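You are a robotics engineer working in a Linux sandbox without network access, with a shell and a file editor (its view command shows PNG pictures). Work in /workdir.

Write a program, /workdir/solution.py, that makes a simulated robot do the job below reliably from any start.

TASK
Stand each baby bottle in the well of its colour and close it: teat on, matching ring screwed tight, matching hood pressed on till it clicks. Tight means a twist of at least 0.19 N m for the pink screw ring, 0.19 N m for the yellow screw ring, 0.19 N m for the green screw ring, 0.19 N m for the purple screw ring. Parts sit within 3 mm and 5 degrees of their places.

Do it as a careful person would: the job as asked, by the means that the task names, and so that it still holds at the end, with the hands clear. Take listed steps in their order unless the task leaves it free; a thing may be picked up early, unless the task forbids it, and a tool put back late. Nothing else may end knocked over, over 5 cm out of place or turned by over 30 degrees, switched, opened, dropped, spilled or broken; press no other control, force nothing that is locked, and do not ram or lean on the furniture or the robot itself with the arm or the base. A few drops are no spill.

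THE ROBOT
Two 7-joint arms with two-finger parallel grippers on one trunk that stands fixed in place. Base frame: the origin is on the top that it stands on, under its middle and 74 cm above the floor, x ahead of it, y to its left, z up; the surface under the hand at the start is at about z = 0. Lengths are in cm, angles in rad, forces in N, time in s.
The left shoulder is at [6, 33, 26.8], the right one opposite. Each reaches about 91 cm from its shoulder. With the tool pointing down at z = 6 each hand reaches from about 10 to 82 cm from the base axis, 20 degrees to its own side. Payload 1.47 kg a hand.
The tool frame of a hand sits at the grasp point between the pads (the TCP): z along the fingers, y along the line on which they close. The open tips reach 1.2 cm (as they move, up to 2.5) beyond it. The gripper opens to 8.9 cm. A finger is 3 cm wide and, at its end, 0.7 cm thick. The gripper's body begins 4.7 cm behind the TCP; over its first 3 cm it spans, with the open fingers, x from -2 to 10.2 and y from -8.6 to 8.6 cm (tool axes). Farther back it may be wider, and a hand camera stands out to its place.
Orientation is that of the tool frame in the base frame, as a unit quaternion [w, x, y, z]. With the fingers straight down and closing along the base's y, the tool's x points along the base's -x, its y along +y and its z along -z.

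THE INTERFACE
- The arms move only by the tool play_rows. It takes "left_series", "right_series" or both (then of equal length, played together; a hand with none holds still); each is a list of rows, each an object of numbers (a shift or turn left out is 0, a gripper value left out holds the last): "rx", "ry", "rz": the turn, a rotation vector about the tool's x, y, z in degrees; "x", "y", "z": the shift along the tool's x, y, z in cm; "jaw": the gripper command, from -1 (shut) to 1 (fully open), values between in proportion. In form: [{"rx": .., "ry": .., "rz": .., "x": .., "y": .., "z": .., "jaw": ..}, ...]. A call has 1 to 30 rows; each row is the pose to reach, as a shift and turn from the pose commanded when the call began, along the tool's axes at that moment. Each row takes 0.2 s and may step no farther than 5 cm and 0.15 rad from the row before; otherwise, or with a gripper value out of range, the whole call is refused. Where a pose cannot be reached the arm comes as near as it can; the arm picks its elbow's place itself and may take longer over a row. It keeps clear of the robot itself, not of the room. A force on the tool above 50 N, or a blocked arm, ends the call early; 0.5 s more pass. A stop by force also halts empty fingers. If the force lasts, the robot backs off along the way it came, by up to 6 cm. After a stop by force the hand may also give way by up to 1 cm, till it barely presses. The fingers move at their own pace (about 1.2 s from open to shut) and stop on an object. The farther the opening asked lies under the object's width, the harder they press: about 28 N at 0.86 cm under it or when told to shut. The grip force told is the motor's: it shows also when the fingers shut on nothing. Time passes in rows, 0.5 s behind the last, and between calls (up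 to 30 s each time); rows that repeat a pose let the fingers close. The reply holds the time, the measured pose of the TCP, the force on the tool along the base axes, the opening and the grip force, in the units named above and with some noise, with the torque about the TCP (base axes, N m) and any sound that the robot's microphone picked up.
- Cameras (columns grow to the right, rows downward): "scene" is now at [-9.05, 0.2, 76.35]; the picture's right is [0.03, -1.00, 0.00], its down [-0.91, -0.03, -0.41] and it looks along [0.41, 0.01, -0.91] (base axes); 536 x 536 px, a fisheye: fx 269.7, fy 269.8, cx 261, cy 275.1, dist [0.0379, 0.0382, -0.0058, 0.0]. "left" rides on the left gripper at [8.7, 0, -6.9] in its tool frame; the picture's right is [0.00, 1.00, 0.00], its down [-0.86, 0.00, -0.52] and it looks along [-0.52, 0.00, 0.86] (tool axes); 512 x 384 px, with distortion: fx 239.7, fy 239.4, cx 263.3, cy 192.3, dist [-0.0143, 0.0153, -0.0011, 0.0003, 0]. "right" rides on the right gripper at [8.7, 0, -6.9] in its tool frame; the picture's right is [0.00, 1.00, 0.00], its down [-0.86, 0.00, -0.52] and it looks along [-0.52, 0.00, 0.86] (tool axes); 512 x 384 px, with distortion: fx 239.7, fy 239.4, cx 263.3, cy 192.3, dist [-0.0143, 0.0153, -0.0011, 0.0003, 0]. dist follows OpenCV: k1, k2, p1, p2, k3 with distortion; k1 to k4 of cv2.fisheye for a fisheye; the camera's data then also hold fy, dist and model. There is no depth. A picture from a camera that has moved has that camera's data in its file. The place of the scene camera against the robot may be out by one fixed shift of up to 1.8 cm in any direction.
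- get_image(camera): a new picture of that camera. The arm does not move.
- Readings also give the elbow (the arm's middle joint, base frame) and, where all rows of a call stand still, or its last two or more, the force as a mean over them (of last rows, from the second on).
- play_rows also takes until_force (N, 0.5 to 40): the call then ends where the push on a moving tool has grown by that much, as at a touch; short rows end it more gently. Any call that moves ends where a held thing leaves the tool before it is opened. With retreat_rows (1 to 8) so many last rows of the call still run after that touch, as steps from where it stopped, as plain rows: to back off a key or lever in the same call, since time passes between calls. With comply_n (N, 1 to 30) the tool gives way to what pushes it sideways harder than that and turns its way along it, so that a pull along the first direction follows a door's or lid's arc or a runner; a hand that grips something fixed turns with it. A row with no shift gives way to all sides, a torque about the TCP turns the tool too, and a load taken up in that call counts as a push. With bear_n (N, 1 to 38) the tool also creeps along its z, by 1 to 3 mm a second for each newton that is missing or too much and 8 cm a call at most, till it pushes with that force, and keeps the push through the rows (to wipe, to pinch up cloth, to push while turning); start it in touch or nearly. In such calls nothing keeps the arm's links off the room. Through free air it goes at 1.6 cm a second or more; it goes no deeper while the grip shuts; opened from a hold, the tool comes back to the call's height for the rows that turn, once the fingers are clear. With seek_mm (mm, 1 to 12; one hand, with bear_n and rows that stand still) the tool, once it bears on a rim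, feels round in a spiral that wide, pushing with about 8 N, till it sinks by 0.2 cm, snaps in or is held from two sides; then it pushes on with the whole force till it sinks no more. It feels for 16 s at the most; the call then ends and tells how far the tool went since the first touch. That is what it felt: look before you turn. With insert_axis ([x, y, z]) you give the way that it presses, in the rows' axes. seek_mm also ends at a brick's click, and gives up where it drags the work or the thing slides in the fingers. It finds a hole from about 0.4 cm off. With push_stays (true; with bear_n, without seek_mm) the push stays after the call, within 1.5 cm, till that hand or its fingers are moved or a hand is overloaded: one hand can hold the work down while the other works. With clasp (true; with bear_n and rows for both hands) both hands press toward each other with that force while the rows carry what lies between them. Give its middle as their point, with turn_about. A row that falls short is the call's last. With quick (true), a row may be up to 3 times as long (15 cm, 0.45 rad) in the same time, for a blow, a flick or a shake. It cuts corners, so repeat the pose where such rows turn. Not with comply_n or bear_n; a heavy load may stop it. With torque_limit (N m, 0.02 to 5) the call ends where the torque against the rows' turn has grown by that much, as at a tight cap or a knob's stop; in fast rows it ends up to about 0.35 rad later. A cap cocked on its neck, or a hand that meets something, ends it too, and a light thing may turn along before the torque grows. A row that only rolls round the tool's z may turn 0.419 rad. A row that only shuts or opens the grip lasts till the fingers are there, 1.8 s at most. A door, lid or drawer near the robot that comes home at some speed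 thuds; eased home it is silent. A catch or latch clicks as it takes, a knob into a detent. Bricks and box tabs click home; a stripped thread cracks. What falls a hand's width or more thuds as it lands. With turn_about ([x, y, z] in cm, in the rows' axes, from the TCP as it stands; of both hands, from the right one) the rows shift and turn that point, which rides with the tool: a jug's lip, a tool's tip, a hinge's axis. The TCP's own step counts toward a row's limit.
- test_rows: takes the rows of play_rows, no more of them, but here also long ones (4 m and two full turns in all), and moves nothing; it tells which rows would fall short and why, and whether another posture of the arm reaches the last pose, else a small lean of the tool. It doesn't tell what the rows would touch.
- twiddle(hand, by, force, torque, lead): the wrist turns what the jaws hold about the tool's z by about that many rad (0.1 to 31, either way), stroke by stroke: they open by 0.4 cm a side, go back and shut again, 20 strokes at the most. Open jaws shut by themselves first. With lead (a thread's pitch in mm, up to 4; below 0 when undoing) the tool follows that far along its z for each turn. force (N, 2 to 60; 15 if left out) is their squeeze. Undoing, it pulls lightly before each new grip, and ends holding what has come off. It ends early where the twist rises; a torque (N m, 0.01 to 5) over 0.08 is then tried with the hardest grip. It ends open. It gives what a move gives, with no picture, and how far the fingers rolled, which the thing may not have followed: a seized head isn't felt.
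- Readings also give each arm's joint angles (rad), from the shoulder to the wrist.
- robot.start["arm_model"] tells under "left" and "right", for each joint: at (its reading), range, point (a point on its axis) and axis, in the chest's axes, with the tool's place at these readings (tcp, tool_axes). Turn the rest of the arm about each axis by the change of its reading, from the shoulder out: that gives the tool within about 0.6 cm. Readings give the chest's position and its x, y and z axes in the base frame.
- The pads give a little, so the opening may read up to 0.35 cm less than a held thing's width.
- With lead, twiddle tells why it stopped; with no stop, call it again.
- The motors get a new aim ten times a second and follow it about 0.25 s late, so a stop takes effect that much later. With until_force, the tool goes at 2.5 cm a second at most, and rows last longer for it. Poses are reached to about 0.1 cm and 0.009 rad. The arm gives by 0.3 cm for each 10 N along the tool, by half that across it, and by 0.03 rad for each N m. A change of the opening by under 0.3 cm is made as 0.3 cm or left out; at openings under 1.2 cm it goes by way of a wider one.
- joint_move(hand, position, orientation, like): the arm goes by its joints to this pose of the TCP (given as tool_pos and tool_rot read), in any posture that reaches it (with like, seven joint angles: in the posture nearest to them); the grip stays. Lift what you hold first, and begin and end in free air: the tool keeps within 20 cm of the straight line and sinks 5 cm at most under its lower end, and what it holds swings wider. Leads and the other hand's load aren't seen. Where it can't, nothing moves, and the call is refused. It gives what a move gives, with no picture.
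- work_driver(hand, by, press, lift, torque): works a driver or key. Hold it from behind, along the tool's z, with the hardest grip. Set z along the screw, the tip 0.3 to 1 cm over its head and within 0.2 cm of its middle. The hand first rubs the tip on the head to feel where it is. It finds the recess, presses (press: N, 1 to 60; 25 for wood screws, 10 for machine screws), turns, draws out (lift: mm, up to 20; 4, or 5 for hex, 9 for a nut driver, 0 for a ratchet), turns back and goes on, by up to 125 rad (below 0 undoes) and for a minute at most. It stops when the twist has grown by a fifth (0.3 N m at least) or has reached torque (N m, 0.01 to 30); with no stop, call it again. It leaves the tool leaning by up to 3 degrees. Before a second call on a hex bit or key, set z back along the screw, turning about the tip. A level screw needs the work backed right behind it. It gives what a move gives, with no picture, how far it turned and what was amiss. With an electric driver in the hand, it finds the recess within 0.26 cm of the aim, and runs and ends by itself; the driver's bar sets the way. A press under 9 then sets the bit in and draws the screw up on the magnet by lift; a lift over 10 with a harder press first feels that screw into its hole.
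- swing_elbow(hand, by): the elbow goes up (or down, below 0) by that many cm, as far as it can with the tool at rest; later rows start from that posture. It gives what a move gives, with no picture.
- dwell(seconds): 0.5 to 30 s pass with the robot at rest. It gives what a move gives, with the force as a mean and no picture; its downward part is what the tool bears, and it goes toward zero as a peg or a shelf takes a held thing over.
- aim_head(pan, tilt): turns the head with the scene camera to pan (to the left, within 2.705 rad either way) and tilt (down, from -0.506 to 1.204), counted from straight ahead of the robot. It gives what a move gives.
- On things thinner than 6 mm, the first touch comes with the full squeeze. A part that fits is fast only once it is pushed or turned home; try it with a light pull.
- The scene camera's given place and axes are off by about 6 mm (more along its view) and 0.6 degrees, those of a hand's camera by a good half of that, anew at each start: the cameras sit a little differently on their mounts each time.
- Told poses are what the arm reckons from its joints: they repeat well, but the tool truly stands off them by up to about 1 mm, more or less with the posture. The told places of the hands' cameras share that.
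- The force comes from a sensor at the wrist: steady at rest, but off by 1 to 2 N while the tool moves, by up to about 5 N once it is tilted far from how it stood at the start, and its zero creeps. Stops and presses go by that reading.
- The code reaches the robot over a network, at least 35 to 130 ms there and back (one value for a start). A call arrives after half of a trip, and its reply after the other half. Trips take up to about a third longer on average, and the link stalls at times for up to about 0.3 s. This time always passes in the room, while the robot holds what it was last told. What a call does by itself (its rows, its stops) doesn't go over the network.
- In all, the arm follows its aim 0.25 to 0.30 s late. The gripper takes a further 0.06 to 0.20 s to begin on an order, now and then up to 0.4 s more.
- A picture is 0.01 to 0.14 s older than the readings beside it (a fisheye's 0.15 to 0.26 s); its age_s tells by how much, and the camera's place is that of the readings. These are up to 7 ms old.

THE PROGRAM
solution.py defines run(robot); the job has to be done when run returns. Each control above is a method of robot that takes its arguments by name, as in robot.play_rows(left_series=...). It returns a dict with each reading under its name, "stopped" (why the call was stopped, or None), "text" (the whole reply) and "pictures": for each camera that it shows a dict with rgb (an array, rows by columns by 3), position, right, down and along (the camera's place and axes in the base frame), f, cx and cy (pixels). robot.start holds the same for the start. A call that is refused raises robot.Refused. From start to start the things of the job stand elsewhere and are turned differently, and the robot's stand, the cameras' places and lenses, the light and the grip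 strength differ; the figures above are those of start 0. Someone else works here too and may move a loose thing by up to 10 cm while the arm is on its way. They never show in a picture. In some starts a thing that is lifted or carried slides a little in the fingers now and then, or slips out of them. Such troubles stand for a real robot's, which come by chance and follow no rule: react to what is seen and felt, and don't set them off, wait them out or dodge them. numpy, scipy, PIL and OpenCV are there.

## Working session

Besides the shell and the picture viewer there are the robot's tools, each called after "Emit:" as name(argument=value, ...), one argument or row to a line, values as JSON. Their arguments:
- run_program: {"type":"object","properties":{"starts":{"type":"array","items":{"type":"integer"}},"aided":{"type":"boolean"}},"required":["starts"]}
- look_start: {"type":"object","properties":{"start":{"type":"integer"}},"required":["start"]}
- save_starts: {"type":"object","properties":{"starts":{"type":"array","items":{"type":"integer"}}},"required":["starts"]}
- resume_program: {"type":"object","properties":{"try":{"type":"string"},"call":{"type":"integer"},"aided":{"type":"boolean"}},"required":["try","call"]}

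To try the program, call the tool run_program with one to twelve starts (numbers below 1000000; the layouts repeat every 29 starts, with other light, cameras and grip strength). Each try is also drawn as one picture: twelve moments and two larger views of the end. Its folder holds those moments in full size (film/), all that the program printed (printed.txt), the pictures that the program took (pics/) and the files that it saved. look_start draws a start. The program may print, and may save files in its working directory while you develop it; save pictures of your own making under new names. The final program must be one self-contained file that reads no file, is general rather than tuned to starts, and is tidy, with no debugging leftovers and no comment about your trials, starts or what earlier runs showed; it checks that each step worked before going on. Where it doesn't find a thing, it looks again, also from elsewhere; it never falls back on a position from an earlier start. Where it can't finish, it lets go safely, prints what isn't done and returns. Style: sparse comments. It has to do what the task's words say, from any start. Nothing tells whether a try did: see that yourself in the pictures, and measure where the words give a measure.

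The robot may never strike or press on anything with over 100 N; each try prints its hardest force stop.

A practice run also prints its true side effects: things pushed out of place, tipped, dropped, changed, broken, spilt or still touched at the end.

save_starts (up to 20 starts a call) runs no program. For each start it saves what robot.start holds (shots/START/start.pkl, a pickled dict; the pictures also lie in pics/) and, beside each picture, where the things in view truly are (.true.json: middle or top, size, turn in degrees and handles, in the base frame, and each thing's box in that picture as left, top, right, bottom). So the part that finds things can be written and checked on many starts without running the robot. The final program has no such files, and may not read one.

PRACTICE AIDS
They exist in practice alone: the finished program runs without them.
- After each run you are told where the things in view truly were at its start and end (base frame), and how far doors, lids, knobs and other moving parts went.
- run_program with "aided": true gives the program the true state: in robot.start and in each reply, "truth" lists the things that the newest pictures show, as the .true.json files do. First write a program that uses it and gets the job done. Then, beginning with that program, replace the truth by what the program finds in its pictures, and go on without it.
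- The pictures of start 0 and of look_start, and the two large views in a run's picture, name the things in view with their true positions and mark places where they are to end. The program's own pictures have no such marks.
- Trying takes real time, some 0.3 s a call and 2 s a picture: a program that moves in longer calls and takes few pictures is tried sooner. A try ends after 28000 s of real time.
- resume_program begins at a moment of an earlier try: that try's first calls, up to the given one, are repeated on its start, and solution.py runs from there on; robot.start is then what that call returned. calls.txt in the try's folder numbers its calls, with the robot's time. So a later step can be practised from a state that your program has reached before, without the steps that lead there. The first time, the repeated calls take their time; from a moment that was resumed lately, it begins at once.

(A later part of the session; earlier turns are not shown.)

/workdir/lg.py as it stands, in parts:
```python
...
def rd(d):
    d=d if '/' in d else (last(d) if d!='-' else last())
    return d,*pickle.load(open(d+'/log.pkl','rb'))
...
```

```bash
cd /workdir; cat src/6_job.py src/7_work.py src/dev.py lg.py
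```

```text
# ---------------------------------------------------------------- the job

SWING_HEIGHT = 34.0
TABLE = (np.array([31.0, 0.0, 0.0]), (37, 88))


class Job:
    def __init__(self, robot):
        self.robot, self.room = robot, Room()
        self.arms = [Arm(robot, side) for side in ("left", "right")]
        self.done = []

    # ------------------------------------------------------------ getting about

    def other(self, arm):
        return self.arms[arm is self.arms[0]]

    def swing(self, arm, place, frame, fold=0, joints=None, busy_at=None):
        """Takes the hand, high above everything, to a pose at least as high."""
        self.withdraw(arm)
        self.park(self.other(arm), place if busy_at is None else busy_at)
        joints, _ = arm.chain.solve(place[None], frame[None], np.array([fold]), joints)
        arm.parked = None
        arm.swing(place, frame, joints[0])

    def gate(self, arm, place):
        """The high place from which the hand comes down to another."""
        spots = grid(np.r_[place[:2], SWING_HEIGHT], 30, 1.0)
        own, other = (np.linalg.norm((spots - a.chain.base)[:, :2], axis=1) for a in (arm, self.other(arm)))
        fitting = (own > 26) & (own < 60) & (other > 26) & (np.hypot(spots[:, 0], spots[:, 1]) > 20) & (spots[:, 0] > 6)
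        return spots[np.argmin(np.linalg.norm(spots - place, axis=1) + 100 * ~fitting)]

    def withdraw(self, arm):
        if arm.place[2] < SWING_HEIGHT - 2:
            arm.rise(HOVER)
            arm.move(self.gate(arm, arm.place), step=4.5)

    def park(self, arm, busy_at):
        """Turns the arm away from where the other hand is to work."""
        near = np.linalg.norm((busy_at - arm.chain.base)[:2]) < 34
        away = (arm.outward * arm.chain.heading(2 * arm.chain.base - busy_at)) % (2 * np.pi)
        heading = arm.outward * (np.clip(away, 1.3, 2.85) if near else 1.5)
        if arm.parked is None or near and abs(arm.parked - heading) > 0.2:
            self.withdraw(arm)
            place, frame = arm.chain.base + 48 * level(heading) + UP * 44, pointing_down(heading)
            arm.swing(place, frame, arm.chain.solve(place[None], frame[None], np.array([0]))[0][0])
            arm.parked = heading

    def enter(self, stance, width, busy_at=None):
        """Brings the empty hand to the stance's hover height; False if the arm cannot go down from there."""
        arm = stance.arm
        try:
            self.swing(arm, self.gate(arm, stance.place), stance.frame, stance.fold, stance.joints[None],
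                       stance.place if busy_at is None else busy_at)
        except self.robot.Refused as refusal:
            debug("refused", refusal)
            return False
        if not arm.can_follow(arm.line(stance.above, stance.frame, 4.0) + descent(stance)):
            return False
        arm.move(stance.above, stance.frame, width, step=4.0)
        return True

    # ------------------------------------------------------------ looking round

    def overview(self, arm, headings, radius=36.0):
        views = []
        for heading in np.radians(headings) * arm.outward:
            frame = pointing_down(heading, np.radians(-31))
            self.swing(arm, arm.chain.base + (radius - 3.9) * level(heading) + UP * 37.6, frame)
            views.append(arm.look())
        return views

    def find_wells(self, views):
        feet = grid(TABLE[0] + UP * RACK_TOP, TABLE[1], 0.5)
        found = {colour: search(views, "well", colour, feet) for colour in COLOURS}
        if not all(found.values()):
            return {}
        wells = {colour: hits[0][1] for colour, hits in found.items()}
        gaps = sorted(np.linalg.norm(a - b) for a in wells.values() for b in wells.values())[4::2]
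        return wells if np.abs(np.array(gaps) - np.array([1, 1, 1, 2, 2, 3]) * WELL_PITCH).max() < 2.5 else {}

    def calibrate(self, arm):
        wells = np.array(list(self.room.wells.values()))
        out = (wells.mean(0) - arm.chain.base) * [1, 1, 0]
        spot = arm.chain.base + unit(out) * np.clip(np.linalg.norm(out), 26, 48)
        self.swing(arm, spot + UP * SWING_HEIGHT, pointing_down(arm.chain.heading(spot) - 2.3))
        views = []
        for bearing, height in ((-135, 20), (-45, 29), (45, 20), (135, 29), (90, 24), (0, 20), (-90, 24)):
            frame = pointing_down(arm.chain.heading(spot) + np.radians(bearing))
            if not arm.can_follow(arm.line(spot + UP * height, frame, 3.0)):
                continue
            arm.move(spot + UP * height, frame)
            views.append(arm.look())
            result = calibrate(views, self.room.wells) if len(views) >= 4 else None
            if result:
                arm.mount, arm.wells = result
                return views
        raise Setback(f"the {arm.side} camera does not show the rack clearly")

    def find_parts(self, views):
        feet, hits = grid(*TABLE, 0.5), []
        feet = feet[(self.room.rack_distance(feet) > 1.5) & (robot_distance(feet, self.arms) > 1.0)]
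        if self.room.card:
            feet = feet[Room(card=self.room.card).distance(feet) > 0]
        wanted = [(kind, colour) for kind in ("bottle", "ring", "hood") for colour in COLOURS] + [("teat", None)] * 4
        for kind, colour in dict.fromkeys(wanted):
            hits += [(score, kind, colour, foot)
                     for score, foot, _ in search(views, kind, colour, feet, count=2 + wanted.count((kind, colour)))]
        for score, kind, colour, foot in sorted(hits, key=lambda hit: -hit[0]):
            if (kind, colour) in wanted and all(np.linalg.norm(foot - part.foot) > 3.8 for part in self.room.parts):
                wanted.remove((kind, colour))
                self.room.parts.append(Part(kind, colour, foot))
                debug("found", kind, colour, foot, score)
            else:
                debug("  rejected", kind, colour, foot, score)
        return wanted

    def prepare(self):
        for arm in self.arms:
            arm.move(np.r_[arm.place[:2], SWING_HEIGHT + 2], width=FULL_OPEN)
        views = {arm: self.overview(arm, (-65, -5, 55)[::order]) for arm, order in zip(self.arms, (1, -1))}
        self.room.wells = self.find_wells(sum(views.values(), []))
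        if not self.room.wells:
            raise Setback("the rack was not found")
        for arm in self.arms[::-1]:
            views[arm] += self.calibrate(arm)
            for view in views[arm]:
                view.set_mount(arm.mount)
                view.mask_hand()
        self.room.wells = {colour: np.mean([arm.wells[colour] for arm in self.arms], 0) for colour in COLOURS}
        views = sum(views.values(), [])
        self.room.card = find_card(views)
        debug("missing", self.find_parts(views))

    # ------------------------------------------------------------ keeping track of the parts

    def locate(self, view, part, half=1.5):
        """Where the part stands, if the view shows it within `half` of where it was."""
        feet = grid(part.foot, half, 0.25 if half < 2 else 0.5)
        for other in self.room.parts:
            if other is not part and not other.home and tone(other.colour) == tone(part.colour):
                feet = feet[np.linalg.norm(feet - other.foot, axis=1) > 3.5]
        feet = feet[self.room.rack_distance(feet) > 1.5]
        for score, start, _ in search([view], part.kind, part.colour, feet):
            foot, _, quality = fit([view], part.kind, part.colour, start, UP, np.eye(3)[:2])
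            debug("locate", part, half, "score", score, "quality", quality, foot)
            if quality > 0.5 and score > (0.08 if half < 2 else 0.25):
                return foot
        return None

    def follow_part(self, arm, part):
        """Looks at the part; True if it is still about where it was."""
        view = arm.look()
        foot = self.locate(view, part)
        if foot is None:
            foot = self.locate(view, part, 13.0)
        if foot is None:
            raise Setback(f"the {part} is not where it was")
        still = np.linalg.norm(foot - part.foot) < 1.0
        part.foot = foot
        return still

    # ------------------------------------------------------------ picking up and setting down

    def stack(self, colour):
        return [part for part in self.room.parts if part.home == colour]

    def seat(self, arm, kind, colour):
        return np.r_[arm.wells[colour][:2], GRIPS[kind].rests_at]

    def choices(self, part, colour):
        """Stances to pick the part up with, ordered by how well they also suit setting it in its place."""
        grip, rated = GRIPS[part.kind], []
        holds = {lean: hold_point(part.kind, lean) for lean in np.radians(grip.leans)}
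        for arm in self.arms:
            picks = stances_round(arm, self.arms, self.room, part.foot, holds, grip.opening, HOVER, [part])
            puts = stances_round(arm, self.arms, self.room, self.seat(arm, part.kind, colour),
                                 {s.lean: holds[s.lean] for s in picks}, grip.opening, HOVER + 3, self.stack(colour)) if picks else []
            best = {}
            for put in puts:
                best.setdefault(put.lean, put.cost)
            rated += [(pick.cost + best[pick.lean], pick) for pick in picks if pick.lean in best]
        return [pick for _, pick in sorted(rated, key=lambda entry: entry[0])]

    def pick(self, part, colour):
        grip = GRIPS[part.kind]
        for _ in range(4):
            stance = next((s for s in varied(self.choices(part, colour), 10) if self.enter(s, grip.opening)), None)
            if stance is None:
                raise Setback(f"the {part} is out of reach")
            arm, offset = stance.arm, stance.place - part.foot
            debug("pick", part, arm.side, "lean", np.degrees(stance.lean), "fold", stance.fold, "cost", stance.cost)
            for height in (part.height - grip.tips + 2.0, 0.0, None):
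                if not self.follow_part(arm, part):
                    debug("MOVED", part)
                    break
                arm.settle(np.r_[(part.foot + offset)[:2], arm.place[2]], stance.frame)
                if height is None:
                    arm.settle(part.foot + offset, stance.frame)
                    arm.set_jaws(grip.closing)
                    if not grip.held[0] < arm.width < grip.held[1]:
                        debug("MISSED", part)
                        arm.set_jaws(grip.opening)
                        break
                    self.room.parts.remove(part)
                    return stance, (part.foot - arm.place) @ arm.frame
                if arm.lower(arm.place[2] - offset[2] - height, 6):
                    debug("TOUCHED", part)
                    break
            arm.rise(HOVER)
        raise Setback(f"the {part} could not be picked up")

    def carry_path(self, arm, goal, load):
        """The lowest clear way to the stance's hover pose."""
        shares = np.linspace(0, 1, 21)[:, None]
        curve, frames, _, _ = arm.chain.forward(arm.joints + shares * (goal.joints - arm.joints))
        yaws = np.unwrap(np.arctan2(frames[:, 1, 1], frames[:, 0, 1]))
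        spin = wrap(np.arctan2(goal.frame[1, 1], goal.frame[0, 1]) - np.arctan2(arm.frame[1, 1], arm.frame[0, 1]))
        spin += 2 * np.pi * np.round((yaws[-1] - yaws[0] - spin) / (2 * np.pi))
        frames = turn(shares * spin * UP) @ arm.frame
        straight = arm.place + shares * (goal.above - arm.place)
        shape = np.r_[hand_shape(arm.width), load]
        for height in goal.above[2] + np.array([0, 3, 6, 9, 14, 22]):
            for blend in (0, 0.5, 1):
                path = np.c_[(straight + blend * (curve - straight))[:, :2], np.full(len(shares), height)]
                radius = np.linalg.norm((path - arm.chain.base)[:, :2], axis=1)
                points = path[:, None] + shape @ frames.swapaxes(1, 2)
                fixed = robot_distance(points, self.arms).min(1)
                if (radius.min() > min(24, radius[0] - 1, radius[-1] - 1) and self.room.distance(points).min() > 0.9
                        and fixed.min() > min(2, fixed[0] - 0.3, fixed[-1] - 0.3)):
                    yield path, frames

    def carry(self, arm, part, colour, lean, hold):
        grip = GRIPS[part.kind]
        seat = self.seat(arm, part.kind, colour)
        load = Part(part.kind, part.colour, hold, UP @ arm.frame).shell()
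        hover = grip.passes_at - (arm.frame @ hold)[2]
        goals = stances_round(arm, self.arms, self.room, seat, {lean: hold}, grip.opening, hover, self.stack(colour))
        goals.sort(key=lambda goal: goal.cost + 0.4 * np.abs(goal.joints - arm.joints)[[2, 4, 6]].sum())
        for goal in varied(goals, 8):
            for path, frames in islice(self.carry_path(arm, goal, load), 2):
                poses = dense([(arm.place, arm.frame)] + list(zip(path, frames)) + [(goal.above, goal.frame)], 3.0)
                if arm.can_follow(poses + descent(goal)):
                    debug("carry at", path[0, 2], "goal cost", goal.cost)
                    if not arm.follow(poses):
                        raise Setback(f"the {part} was lost on the way: {arm.stopped}")
                    return goal
        raise Setback(f"no way to carry the {part}")

    def in_hand(self, arm, part, hold, axis):
        view = arm.look()
        foot, found, quality = fit([view], part.kind, part.colour, arm.place + arm.frame @ hold, arm.frame @ axis,
                                   arm.frame.T, arm.frame[:, 1])
        debug("in hand", part, "quality", quality, "shift", (foot - arm.place) @ arm.frame - hold, "axis", found @ arm.frame - axis, "foot", foot)

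    def bring(self, part, colour):
        grip = GRIPS[part.kind]
        stance, hold = self.pick(part, colour)
        arm = stance.arm
        axis = UP @ arm.frame
        self.in_hand(arm, part, hold, axis)
        goal = self.carry(arm, part, colour, stance.lean, hold)
        arm.settle(goal.above, goal.frame)
        self.in_hand(arm, part, hold, axis)
        touched = arm.lower(arm.place[2] - goal.place[2] + 1.0, 4 if part.kind != "bottle" else 6, 0.3)
        debug("put", part, touched, "error", arm.place - goal.place, arm.force)
        self.in_hand(arm, part, hold, axis)
        part.foot, part.home = self.seat(arm, part.kind, colour), colour
        self.room.parts.append(part)
        arm.set_jaws(grip.opening)
        arm.rise(HOVER + 3)
        arm.look()
        return arm

    def over_bottle(self, colour, height, width, roll):
        """Brings an upright hand over the bottle, with room to roll by this much."""
        choices = []
        for arm in self.arms:
            for stance in stances_round(arm, self.arms, self.room, np.r_[arm.wells[colour][:2], height], {0.0: np.zeros(3)},
                                        width, HOVER + 1, self.stack(colour)):
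                if stance.fold == 0:
                    choices.append(stance)
        return choices

    def screw(self, colour):
        choices = self.over_bottle(colour, 14.3, 7.0, 0)
        arm = choices[0].arm
        sign = np.sign(arm.chain.forward(choices[0].joints[None])[3][0, 6, 2])
        stance = max((s for s in choices if s.arm is arm), key=lambda s: s.joints[6] * sign)
        if not self.enter(stance, 7.0):
            raise Setback("no way to screw")
        spot = stance.place * [1, 1, 0]
        span = 5.2
        inward = unit(arm.chain.base - spot)
        for stroke, (height, press) in enumerate([(14.25, 11), (14.0, 11), (13.9, 11), (15.0, 37), (15.0, 37)]):
            arm.settle(spot + UP * height, stance.frame)
            arm.set_jaws(0)
            debug("stroke", stroke, "width", arm.width, arm.place)
            if press < 20:
                arm.roll(span, 0.3, bear_n=press, torque_limit=0.25)
            else:
                arm.play([{"z": 0.0}] * 6, bear_n=press)
                debug("  pressed", arm.place - spot, arm.force, arm.torque, "inward", inward)
                arm.roll(1.2, 0.06, bear_n=press, torque_limit=0.35)
            debug("  turned", arm.stopped, arm.place - spot, arm.force, arm.torque, arm.width)
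            done = turn_of(stance.frame.T @ arm.frame)[2] % (2 * np.pi)
            arm.move(arm.place + UP * (press * 0.045), width=None)
            arm.set_jaws(7.0)
            arm.move(spot + UP * 17.0)
            arm.roll(-done, 0.4)
            arm.look()
        arm.rise(HOVER + 3)

    def press(self, arm, colour):
        stance = self.over_bottle(colour, 19.6, 1.0, 0)[0]
        if not self.enter(stance, 0.0):
            raise Setback("no way to press")
        arm = stance.arm
        arm.settle(stance.above, stance.frame)
        arm.set_jaws(0)
        arm.lower(4, 3, 0.3)
        debug("hood touch", arm.place, arm.force, arm.text[-200:] if "heard" in arm.text else "")
        arm.play([{"z": 0.0}] * 8, bear_n=24)
        debug("hood press", arm.place, arm.force, "heard" in arm.text)
        arm.rise(HOVER + 3)
        arm.settle(stance.above, stance.frame)
        arm.lower(4, 3, 0.3)
        debug("hood touch", arm.place, arm.force)
        arm.rise(HOVER + 3)
        arm.look()

    def work(self):
        for kind in ("bottle", "teat", "ring", "hood"):
            for colour in COLOURS:
                try:
                    loose = [p for p in self.room.parts if p.kind == kind and p.colour in (None, colour) and not p.home]
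                    part = max(loose, key=lambda p: p.foot[1])
                    debug("=====", colour, kind)
                    arm = self.bring(part, colour)
                    if kind == "ring":
                        self.screw(colour)
                    if kind == "hood":
                        self.press(arm, colour)
                except Setback as setback:
                    print(colour, kind, setback)
                    debug("SETBACK", setback)
                    for arm in self.arms:
                        if arm.parked is None:
                            arm.look()
                            self.withdraw(arm)
                            arm.look()
                    return


def run(robot):
    job = Job(robot)
    job.prepare()
    job.work()


# ---- development harness
import pickle as _pickle, traceback as _tb
_LOG = []
_NOTES = []
np.set_printoptions(precision=2, suppress=True, linewidth=220)
def _fmt(x):
    if isinstance(x, (float, np.floating)): return f"{x:.2f}"
    if isinstance(x, (tuple, list)): return "(" + ", ".join(map(_fmt, x)) + ")"
    return str(x)
def debug(*a):
    _NOTES.append(f"[{len(_LOG)}] " + " ".join(map(_fmt, a)))
class _Spy:
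    def __init__(s, robot):
        s._r = robot; s.Refused = robot.Refused; s.start = {k: v for k, v in robot.start.items() if k != "truth"}
        s._log("start", {}, robot.start); _LOG.clear(); s.first = {k: v for k, v in robot.start.items()}
    def _log(s, name, args, r):
        e = {k: v for k, v in r.items() if k not in ("pictures", "arm_model")}
        e["pictures"] = {c: {k: v for k, v in p.items() if k != "rgb"} for c, p in (r.get("pictures") or {}).items()}
        _LOG.append((name, args, e))
    def __getattr__(s, name):
        def f(**k):
            try: r = getattr(s._r, name)(**k)
            except s.Refused as e:
                _LOG.append((name, k, {"refused": str(e)})); raise
            s._log(name, k, r)
            return {a: b for a, b in r.items() if a != "truth"}
        return f
_run = run
def run(robot):
    spy = _Spy(robot)
    try: _run(spy)
    except Exception:
        _NOTES.append(_tb.format_exc()); print(_tb.format_exc()[-400:])
    finally:
        _pickle.dump((spy.first, _LOG), open("log.pkl", "wb")); open("notes.txt", "w").write("\n".join(_NOTES) + "\n")
import pickle,sys,glob,numpy as np
from scipy.spatial.transform import Rotation as Rot
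np.set_printoptions(precision=2,suppress=True,linewidth=220)
def last(s=None):
    return sorted(glob.glob('runs/*' if s is None else f'runs/*_start{s}'))[-1]
def rd(d):
    d=d if '/' in d else (last(d) if d!='-' else last())
    return d,*pickle.load(open(d+'/log.pkl','rb'))
def Rq(q): return Rot.from_quat(np.roll(q,-1)).as_matrix()
def line(i,n,a,r,truth=None):
    if 'refused' in r: return f'{i} {n} REFUSED {r["refused"][:200]}'
    h=a.get('hand') or a.get('camera') or ('left' if 'left_series' in a else 'right')
    if n=='get_image': s=f'{i} img {h}'
    elif n=='test_rows': s=f'{i} test {r["text"][:200]}'
    else:
        R=Rq(r[h+'_tool_rot']); o={k:v for k,v in a.items() if not k.endswith('series') and k not in('hand','position','orientation','like')}
        ex=[x[:150] for x in r['text'].split('\n') if not x.startswith(('left','right','chest','head','time_s','taken'))]
        s=f'{i} {n[:4]} {h[0]} n{len(a.get(h+"_series",[]))} t{r["time_s"]:.0f} {np.array(r[h+"_tool_pos"])} yaw{np.degrees(np.arctan2(R[1,1],R[0,1]))+90:.0f} ln{np.degrees(np.arccos(min(1,-R[2,2]))):.0f} F{r[h+"_ft_force"]} Tz{r[h+"_torque"][2]} w{r[h+"_grip_width"]}/{r[h+"_grip_force"]}'+(f' J{np.round(r[h+"_joint angles"],1)}' if JJ else '')+f' {o or ""} {ex or ""}'
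    if truth: s+=' '+' '.join(f'{t["centre"]}/{t["tilt"]}/{t["yaw"]:.0f}' for t in r.get('truth',[]) if truth in t['name'] and (n=='get_image' or 'test' in n or np.hypot(*(np.array(t['centre'][:2])-r[h+'_tool_pos'][:2]))<25))
    return s
JJ=False
if __name__=='__main__':
    JJ='-j' in sys.argv; A=[x for x in sys.argv if x!='-j']
    d,first,L=rd(A[1]); a=int(A[2]) if len(A)>2 else 0; b=int(A[3]) if len(A)>3 else len(L)
    notes=open(d+'/notes.txt').read().split('\n')
    for i,(n,ar,r) in enumerate(L,1):
        if a<=i<=b:
            print(line(i,n,ar,r,A[4] if len(A)>4 else None))
            for x in notes:
                if x.startswith(f'[{i}] ') and ' test ' not in x[:12]: print('     ',x[:250])
```

```bash
cd /workdir; python3 - <<'E'
import lg,json
d,first,L=lg.rd('runs/021_start0/'[:-1])
for t in first['truth'][:6]: print(t)
E
grep -n "=====\|SETBACK" runs/021_start0/notes.txt; python3 lg.py runs/021_start0 147 215 teat | cut -c1-330
```

```text
{'name': 'pink baby bottle', 'centre': [52.7, -27.6, 5.8], 'size': [5.4, 5.4, 11.6], 'yaw': 43.0, 'tilt': 0, 'foot_top_z': [0.0, 11.6]}
{'name': 'bottle teat', 'centre': [21.4, 38.7, 2.2], 'size': [4.2, 4.2, 4.3], 'yaw': -135.0, 'tilt': 0, 'foot_top_z': [0.0, 4.3]}
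{'name': 'yellow baby bottle', 'centre': [32.6, 26.2, 5.8], 'size': [5.4, 5.4, 11.6], 'yaw': -28.0, 'tilt': 0, 'foot_top_z': [0.0, 11.6]}
{'name': 'bottle teat', 'centre': [18.7, -21.4, 2.2], 'size': [4.2, 4.2, 4.3], 'yaw': -134.0, 'tilt': 0, 'foot_top_z': [0.0, 4.3]}
{'name': 'green baby bottle', 'centre': [9.5, -11.4, 5.8], 'size': [5.4, 5.4, 11.6], 'yaw': 1.0, 'tilt': 0, 'foot_top_z': [0.0, 11.6]}
{'name': 'bottle teat', 'centre': [33.0, -10.7, 2.2], 'size': [4.2, 4.2, 4.3], 'yaw': -52.0, 'tilt': 0, 'foot_top_z': [0.0, 4.3]}
34:[44] ===== pink bottle
46:[70] ===== yellow bottle
58:[99] ===== green bottle
70:[126] ===== purple bottle
82:[147] ===== pink teat
102:[194] ===== yellow teat
114:[225] ===== green teat
126:[251] ===== purple teat
138:[274] ===== pink ring
163:[351] ===== yellow ring
188:[429] ===== green ring
192:[434] SETBACK the green ring is not where it was
147 img left [21.4, 38.7, 2.2]/0/-135 [18.7, -21.4, 2.2]/0/-134 [33.0, -10.7, 2.2]/0/-52 [8.3, 18.9, 2.2]/0/135
      [147] ===== pink teat
148 play l n3 t222 [ 25.05 -13.01  33.93] yaw-90 ln0 F[0.7, -0.3, 0.0] Tz-0.01 w7.15/0.1   [18.7, -21.4, 2.2]/0/-134 [33.0, -10.7, 2.2]/0/-52
149 join l n0 t228 [-39.94  46.71  44.  ] yaw163 ln0 F[0.0, -0.4, 0.0] Tz0.0 w7.15/0.0   
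150 join r n0 t232 [30.1  21.33 33.96] yaw110 ln8 F[0.7, 0.2, -0.2] Tz0.01 w7.2/0.0   [21.4, 38.7, 2.2]/0/-135 [8.3, 18.9, 2.2]/0/135
151 test right hand would fall short: row 6, 7, 8, 9, 10, 11 (row 6: the arm would meet the other arm; short by 1.5 cm and 0.0 rad; no clear posture reaches the last pose from here; it does with the tool turne [21.4, 38.7, 2.2]/0/-135 [18.7, -21.4, 2.2]/0/-134 [33.0, -10.7, 2.2]/0/-52 [8.3, 18.9, 2.2]/0/135
152 join r n0 t234 [30.06 21.4  33.99] yaw100 ln8 F[-0.2, -0.1, -0.3] Tz-0.01 w7.2/0.0   [21.4, 38.7, 2.2]/0/-135 [8.3, 18.9, 2.2]/0/135
153 test right hand would fall short: row 6, 7, 8, 9, 10, 11 (row 6: the arm would meet the other arm; short by 2.9 cm and 0.0 rad; no clear posture reaches the last pose from here; it does with the tool turne [21.4, 38.7, 2.2]/0/-135 [18.7, -21.4, 2.2]/0/-134 [33.0, -10.7, 2.2]/0/-52 [8.3, 18.9, 2.2]/0/135
154 join r n0 t235 [30.08 21.32 34.02] yaw90 ln8 F[0.3, 0.3, -0.3] Tz0.0 w7.2/0.0   [21.4, 38.7, 2.2]/0/-135 [8.3, 18.9, 2.2]/0/135
155 test right hand would fall short: row 6, 7, 8, 9, 10, 11 (row 6: the arm would meet the other arm; short by 3.8 cm and 0.0 rad; no clear posture reaches the last pose from here; it does with the tool turne [21.4, 38.7, 2.2]/0/-135 [18.7, -21.4, 2.2]/0/-134 [33.0, -10.7, 2.2]/0/-52 [8.3, 18.9, 2.2]/0/135
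156 join r n0 t237 [29.97 21.36 34.04] yaw80 ln8 F[-0.1, 0.2, -0.2] Tz-0.01 w7.2/0.1   [21.4, 38.7, 2.2]/0/-135 [8.3, 18.9, 2.2]/0/135
157 test right hand would fall short: row 6, 7, 8, 9, 10, 11 (row 6: the arm would meet the other arm; short by 4.0 cm and 0.0 rad; another posture of the arm reaches the last pose) [21.4, 38.7, 2.2]/0/-135 [18.7, -21.4, 2.2]/0/-134 [33.0, -10.7, 2.2]/0/-52 [8.3, 18.9, 2.2]/0/135
158 join r n0 t238 [29.94 21.38 34.03] yaw60 ln8 F[0.0, 0.0, -0.5] Tz0.0 w7.2/0.1   [21.4, 38.7, 2.2]/0/-135 [8.3, 18.9, 2.2]/0/135
159 test right hand would fall short: row 5, 6, 7, 8, 9, 10, 11 (row 5: the arm would meet the other arm; short by 0.8 cm and 0.0 rad; another posture of the arm reaches the last pose) [21.4, 38.7, 2.2]/0/-135 [18.7, -21.4, 2.2]/0/-134 [33.0, -10.7, 2.2]/0/-52 [8.3, 18.9, 2.2]/0/135
160 join r n0 t241 [30.04 21.35 33.95] yaw-70 ln8 F[0.2, 0.4, -0.2] Tz0.0 w7.2/0.1   [21.4, 38.7, 2.2]/0/-135 [8.3, 18.9, 2.2]/0/135
161 test right hand would fall short: row 6, 7, 8, 9, 10, 11 (row 6: the arm would meet the other arm; short by 1.7 cm and 0.0 rad; no clear posture reaches the last pose from here) [21.4, 38.7, 2.2]/0/-135 [18.7, -21.4, 2.2]/0/-134 [33.0, -10.7, 2.2]/0/-52 [8.3, 18.9, 2.2]/0/135
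162 join r n0 t248 [29.92 21.36 34.03] yaw240 ln8 F[0.0, 0.0, -0.3] Tz0.0 w7.2/0.1   [21.4, 38.7, 2.2]/0/-135 [8.3, 18.9, 2.2]/0/135
163 test right hand would fall short: row 5, 6, 7, 8, 9, 10, 11 (row 5: the arm would meet the other arm; short by 0.8 cm and 0.0 rad; another posture of the arm reaches the last pose) [21.4, 38.7, 2.2]/0/-135 [18.7, -21.4, 2.2]/0/-134 [33.0, -10.7, 2.2]/0/-52 [8.3, 18.9, 2.2]/0/135
164 join r n0 t251 [29.32 21.29 34.05] yaw140 ln16 F[-0.4, -0.5, -0.6] Tz-0.03 w7.2/0.1   [21.4, 38.7, 2.2]/0/-135 [8.3, 18.9, 2.2]/0/135
165 test right hand would fall short: row 6, 7, 8, 9, 10, 11 (row 6: the arm would meet the other arm; short by 2.6 cm and 0.0 rad; another posture of the arm reaches the last pose) [21.4, 38.7, 2.2]/0/-135 [18.7, -21.4, 2.2]/0/-134 [33.0, -10.7, 2.2]/0/-52 [8.3, 18.9, 2.2]/0/135
166 join r n0 t255 [29.22 21.28 34.03] yaw-40 ln16 F[-0.1, 0.1, -0.4] Tz-0.01 w7.2/0.0   [21.4, 38.7, 2.2]/0/-135 [8.3, 18.9, 2.2]/0/135
167 test every row is in reach [21.4, 38.7, 2.2]/0/-135 [18.7, -21.4, 2.2]/0/-134 [33.0, -10.7, 2.2]/0/-52 [8.3, 18.9, 2.2]/0/135
168 play r n6 t258 [21.39 38.34 21.11] yaw-40 ln16 F[-0.1, 0.0, -0.6] Tz-0.01 w5.8/0.0   [21.4, 38.7, 2.2]/0/-135 [8.3, 18.9, 2.2]/0/135
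      [168] pick teat right lean 16.00 fold 0 cost 3.13
169 img right [21.4, 38.7, 2.2]/0/-135 [18.7, -21.4, 2.2]/0/-134 [33.0, -10.7, 2.2]/0/-52 [8.3, 18.9, 2.2]/0/135
      [169] locate teat 1.50 score 0.55 quality 1.00 [21.31 38.62  0.  ]
170 play r n1 t260 [21.49 38.4  21.04] yaw-40 ln16 F[-0.1, 0.0, -0.7] Tz0.0 w5.8/0.1   [21.4, 38.7, 2.2]/0/-135 [8.3, 18.9, 2.2]/0/135
171 play r n1 t261 [21.49 38.4  21.04] yaw-40 ln16 F[0.0, 0.0, -0.7] Tz0.0 w5.8/0.1   [21.4, 38.7, 2.2]/0/-135 [8.3, 18.9, 2.2]/0/135
172 play r n1 t262 [21.64 38.33 21.04] yaw-40 ln16 F[0.5, 0.3, -0.6] Tz0.02 w5.8/0.0   [21.4, 38.7, 2.2]/0/-135 [8.3, 18.9, 2.2]/0/135
173 play r n24 t267 [21.65 38.41  9.13] yaw-40 ln16 F[-0.1, -0.2, -0.3] Tz-0.01 w5.8/0.0 {'until_force': 6}  [21.4, 38.7, 2.2]/0/-135 [8.3, 18.9, 2.2]/0/135
174 img right [21.4, 38.7, 2.2]/0/-135 [18.7, -21.4, 2.2]/0/-134 [33.0, -10.7, 2.2]/0/-52 [8.3, 18.9, 2.2]/0/135
      [174] locate teat 1.50 score 0.55 quality 1.00 [21.24 38.76  0.  ]
175 play r n1 t268 [21.43 38.54  9.15] yaw-40 ln16 F[0.2, -0.4, -0.8] Tz-0.01 w5.8/0.1   [21.4, 38.7, 2.2]/0/-135 [8.3, 18.9, 2.2]/0/135
176 play r n1 t269 [21.53 38.54  9.16] yaw-40 ln16 F[0.2, -0.2, -1.0] Tz0.0 w5.8/0.1   [21.4, 38.7, 2.2]/0/-135 [8.3, 18.9, 2.2]/0/135
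177 play r n11 t272 [21.56 38.58  3.67] yaw-40 ln16 F[0.0, 0.2, -0.3] Tz0.0 w5.8/0.1 {'until_force': 6}  [21.4, 38.7, 2.2]/0/-135 [8.3, 18.9, 2.2]/0/135
178 img right [21.4, 38.7, 2.2]/0/-135 [18.7, -21.4, 2.2]/0/-134 [33.0, -10.7, 2.2]/0/-52 [8.3, 18.9, 2.2]/0/135
      [178] locate teat 1.50 score 0.55 quality 1.00 [21.16 38.86  0.  ]
179 play r n1 t273 [21.31 38.67  3.63] yaw-40 ln16 F[0.2, -0.1, -0.6] Tz0.0 w5.8/0.1   [21.4, 38.7, 2.2]/0/-135 [8.3, 18.9, 2.2]/0/135
180 play r n1 t274 [21.53 38.67  3.75] yaw-40 ln16 F[0.4, -0.1, -0.8] Tz0.0 w5.8/0.1   [21.4, 38.7, 2.2]/0/-135 [8.3, 18.9, 2.2]/0/135
181 play r n1 t274 [21.43 38.6   3.67] yaw-40 ln16 F[-0.2, -0.5, -0.7] Tz-0.02 w5.8/0.1   [21.4, 38.7, 2.2]/0/-135 [8.3, 18.9, 2.2]/0/135
182 play r n2 t276 [21.44 38.61  3.68] yaw-40 ln16 F[-0.1, -0.3, 0.2] Tz-0.03 w2.73/6.6   [21.3, 38.7, 2.2]/0/-135 [8.3, 18.9, 2.2]/0/135
183 img right [21.3, 38.7, 2.2]/0/-135 [18.7, -21.4, 2.2]/0/-134 [33.0, -10.7, 2.2]/0/-52 [8.3, 18.9, 2.2]/0/135
      [183] in hand teat quality 0.80 shift [-0.09  0.05 -0.64] axis [ 0.22  0.   -0.04] foot [21.2  38.77  0.64]
184 test every row is in reach [21.3, 38.7, 2.2]/0/-135 [18.7, -21.4, 2.2]/0/-134 [33.0, -10.7, 2.2]/0/-52 [8.3, 18.9, 2.2]/0/135
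      [184] carry at 18.58 goal cost 1.55
185 play r n14 t280 [25.21 12.44 18.38] yaw-50 ln16 F[0.3, -0.3, -0.5] Tz0.01 w2.73/7.1   [25.1, 12.5, 16.9]/1/-145 [33.0, -10.7, 2.2]/0/-52 [8.3, 18.9, 2.2]/0/135
186 play r n1 t280 [25.18 12.58 18.62] yaw-50 ln16 F[0.4, -0.1, -0.7] Tz0.0 w2.73/6.8   [25.1, 12.7, 17.1]/0/-145 [33.0, -10.7, 2.2]/0/-52 [8.3, 18.9, 2.2]/0/135
187 play r n1 t281 [25.2  12.58 18.65] yaw-50 ln16 F[0.4, -0.3, -0.6] Tz0.0 w2.73/6.6   [25.1, 12.7, 17.1]/0/-145 [33.0, -10.7, 2.2]/0/-52 [8.3, 18.9, 2.2]/0/135
188 play r n1 t282 [25.31 12.44 18.56] yaw-50 ln16 F[0.2, 0.1, -0.7] Tz0.01 w2.73/7.1   [25.3, 12.6, 17.0]/1/-145 [33.0, -10.7, 2.2]/0/-52 [8.3, 18.9, 2.2]/0/135
189 img right [25.3, 12.6, 17.0]/1/-145 [18.7, -21.4, 2.2]/0/-134 [33.0, -10.7, 2.2]/0/-52 [8.3, 18.9, 2.2]/0/135
      [189] in hand teat quality 0.88 shift [-0.14  0.06 -0.55] axis [ 0.2  -0.   -0.03] foot [25.04 12.72 15.45]
190 play r n14 t285 [25.28 12.52 15.75] yaw-50 ln16 F[0.2, -0.2, 0.1] Tz0.0 w2.73/7.1 {'until_force': 4} ["stopped in row 12 (right hand): the force on the tool changed by as much as was asked; the commanded pose now lies on the row's line, as far along as "] [25.1, 12.8, 14.2]/12/-145 [33.0, -10.7, 2.2]/0/-52 [8.3, 18.9, 2.2]/0
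      [190] put teat True error [ 0.07 -0.    0.17] [ 0.2 -0.2  0.1]
191 img right [25.1, 12.8, 14.2]/12/-145 [18.7, -21.4, 2.2]/0/-134 [33.0, -10.7, 2.2]/0/-52 [8.3, 18.9, 2.2]/0/135
      [191] in hand teat quality 0.88 shift [-0.22  0.04 -0.64] axis [ 0.21  0.   -0.04] foot [24.99 12.86 12.75]
192 play r n2 t287 [25.28 12.53 15.77] yaw-50 ln16 F[0.3, -0.4, -0.6] Tz0.0 w5.77/0.0   [24.7, 14.0, 13.0]/53/-147 [33.0, -10.7, 2.2]/0/-52 [8.3, 18.9, 2.2]/0/135
193 play r n3 t288 [25.25 12.45 23.98] yaw-50 ln16 F[0.0, -0.1, -0.9] Tz0.0 w5.77/0.1   [24.7, 14.0, 13.0]/55/-148 [33.0, -10.7, 2.2]/0/-52 [8.3, 18.9, 2.2]/0/135
194 img right [24.7, 14.0, 13.0]/55/-148 [18.7, -21.4, 2.2]/0/-134 [33.0, -10.7, 2.2]/0/-52 [8.3, 18.9, 2.2]/0/135
      [194] ===== yellow teat
195 play r n3 t290 [25.3  12.38 34.  ] yaw-50 ln16 F[-0.3, -0.4, -0.7] Tz-0.03 w5.77/0.0   [24.7, 14.0, 13.0]/55/-148 [33.0, -10.7, 2.2]/0/-52 [8.3, 18.9, 2.2]/0/135
196 join l n0 t293 [-1.9  80.32 43.99] yaw99 ln0 F[0.7, 0.2, 0.4] Tz-0.01 w7.15/0.1   
197 join r n0 t298 [18.28  9.94 34.04] yaw160 ln16 F[0.3, -0.3, -0.6] Tz-0.02 w5.77/0.1   [24.7, 14.0, 13.0]/55/-148 [8.3, 18.9, 2.2]/0/135
198 test every row is in reach [24.7, 14.0, 13.0]/55/-148 [18.7, -21.4, 2.2]/0/-134 [33.0, -10.7, 2.2]/0/-52 [8.3, 18.9, 2.2]/0/135
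199 play r n5 t300 [ 8.42 18.81 20.88] yaw160 ln16 F[0.4, -0.1, -0.8] Tz-0.01 w5.77/0.1   [24.7, 14.0, 13.0]/55/-148 [8.3, 18.9, 2.2]/0/135
      [199] pick teat right lean -16.00 fold 0 cost 2.34
200 img right [24.7, 14.0, 13.0]/55/-148 [18.7, -21.4, 2.2]/0/-134 [33.0, -10.7, 2.2]/0/-52 [8.3, 18.9, 2.2]/0/135
      [200] locate teat 1.50 score 0.55 quality 1.00 [ 8.52 18.63  0.  ]
201 play r n1 t301 [ 8.85 18.49 20.87] yaw160 ln16 F[-0.1, -0.2, -0.6] Tz-0.02 w5.77/0.1   [24.7, 14.0, 13.0]/55/-148 [8.3, 18.9, 2.2]/0/135
202 play r n24 t306 [ 8.84 18.52  9.1 ] yaw160 ln16 F[0.3, 0.1, -0.9] Tz0.0 w5.77/0.1 {'until_force': 6}  [24.7, 14.0, 13.0]/55/-148 [8.3, 18.9, 2.2]/0/135
203 img right [24.7, 14.0, 13.0]/55/-148 [18.7, -21.4, 2.2]/0/-134 [33.0, -10.7, 2.2]/0/-52 [8.3, 18.9, 2.2]/0/135
      [203] locate teat 1.50 score 0.55 quality 1.00 [ 8.61 18.62  0.  ]
204 play r n1 t308 [ 8.96 18.52  9.13] yaw160 ln16 F[0.0, 0.0, -0.4] Tz-0.01 w5.77/0.1   [24.7, 14.0, 13.0]/55/-148 [8.3, 18.9, 2.2]/0/135
205 play r n11 t310 [ 8.9  18.55  3.7 ] yaw160 ln16 F[0.3, -0.3, -0.5] Tz-0.02 w5.77/0.1 {'until_force': 6}  [24.7, 14.0, 13.0]/55/-148 [8.3, 18.9, 2.2]/0/135
206 img right [24.7, 14.0, 13.0]/55/-148 [18.7, -21.4, 2.2]/0/-134 [33.0, -10.7, 2.2]/0/-52 [8.3, 18.9, 2.2]/0/135
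      [206] locate teat 1.50 score 0.55 quality 1.00 [ 8.66 18.61  0.  ]
207 play r n1 t312 [ 8.86 18.53  3.66] yaw160 ln16 F[0.2, -0.2, -0.8] Tz-0.02 w5.77/0.1   [24.7, 14.0, 13.0]/55/-148 [8.3, 18.9, 2.2]/0/135
208 play r n1 t313 [ 8.98 18.43  3.64] yaw160 ln16 F[0.3, -0.2, -1.0] Tz-0.02 w5.77/0.1   [24.7, 14.0, 13.0]/55/-148 [8.3, 18.9, 2.2]/0/135
209 play r n1 t314 [ 8.97 18.53  3.76] yaw160 ln16 F[0.1, -0.1, -0.7] Tz-0.01 w5.77/0.0   [24.7, 14.0, 13.0]/55/-148 [8.3, 18.9, 2.2]/0/135
210 play r n1 t315 [ 9.   18.55  3.65] yaw160 ln16 F[0.1, -0.2, -0.9] Tz-0.02 w5.77/0.1   [24.7, 14.0, 13.0]/55/-148 [8.3, 18.9, 2.2]/0/135
211 play r n1 t315 [ 8.95 18.44  3.66] yaw160 ln16 F[0.2, 0.0, -0.7] Tz-0.01 w5.77/0.1   [24.7, 14.0, 13.0]/55/-148 [8.3, 18.9, 2.2]/0/135
212 play r n1 t316 [ 9.   18.55  3.79] yaw160 ln16 F[0.2, -0.4, -0.9] Tz-0.02 w5.77/0.0   [24.7, 14.0, 13.0]/55/-148 [8.3, 18.9, 2.2]/0/135
213 play r n2 t318 [ 8.99 18.55  3.82] yaw160 ln16 F[0.5, -0.6, -0.1] Tz-0.03 w2.73/7.3   [24.7, 14.0, 13.0]/55/-148 [8.3, 18.9, 2.2]/0/135
214 img right [24.7, 14.0, 13.0]/55/-148 [18.7, -21.4, 2.2]/0/-134 [33.0, -10.7, 2.2]/0/-52 [8.3, 18.9, 2.2]/0/135
      [214] in hand teat quality 0.97 shift [ 0.02 -0.    0.16] axis [-0.11  0.   -0.02] foot [ 8.61 18.63 -0.15]
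215 test every row is in reach [24.7, 14.0, 13.0]/55/-148 [18.7, -21.4, 2.2]/0/-134 [33.0, -10.7, 2.2]/0/-52 [8.3, 18.9, 2.2]/0/135
      [215] carry at 18.72 goal cost 1.42
```

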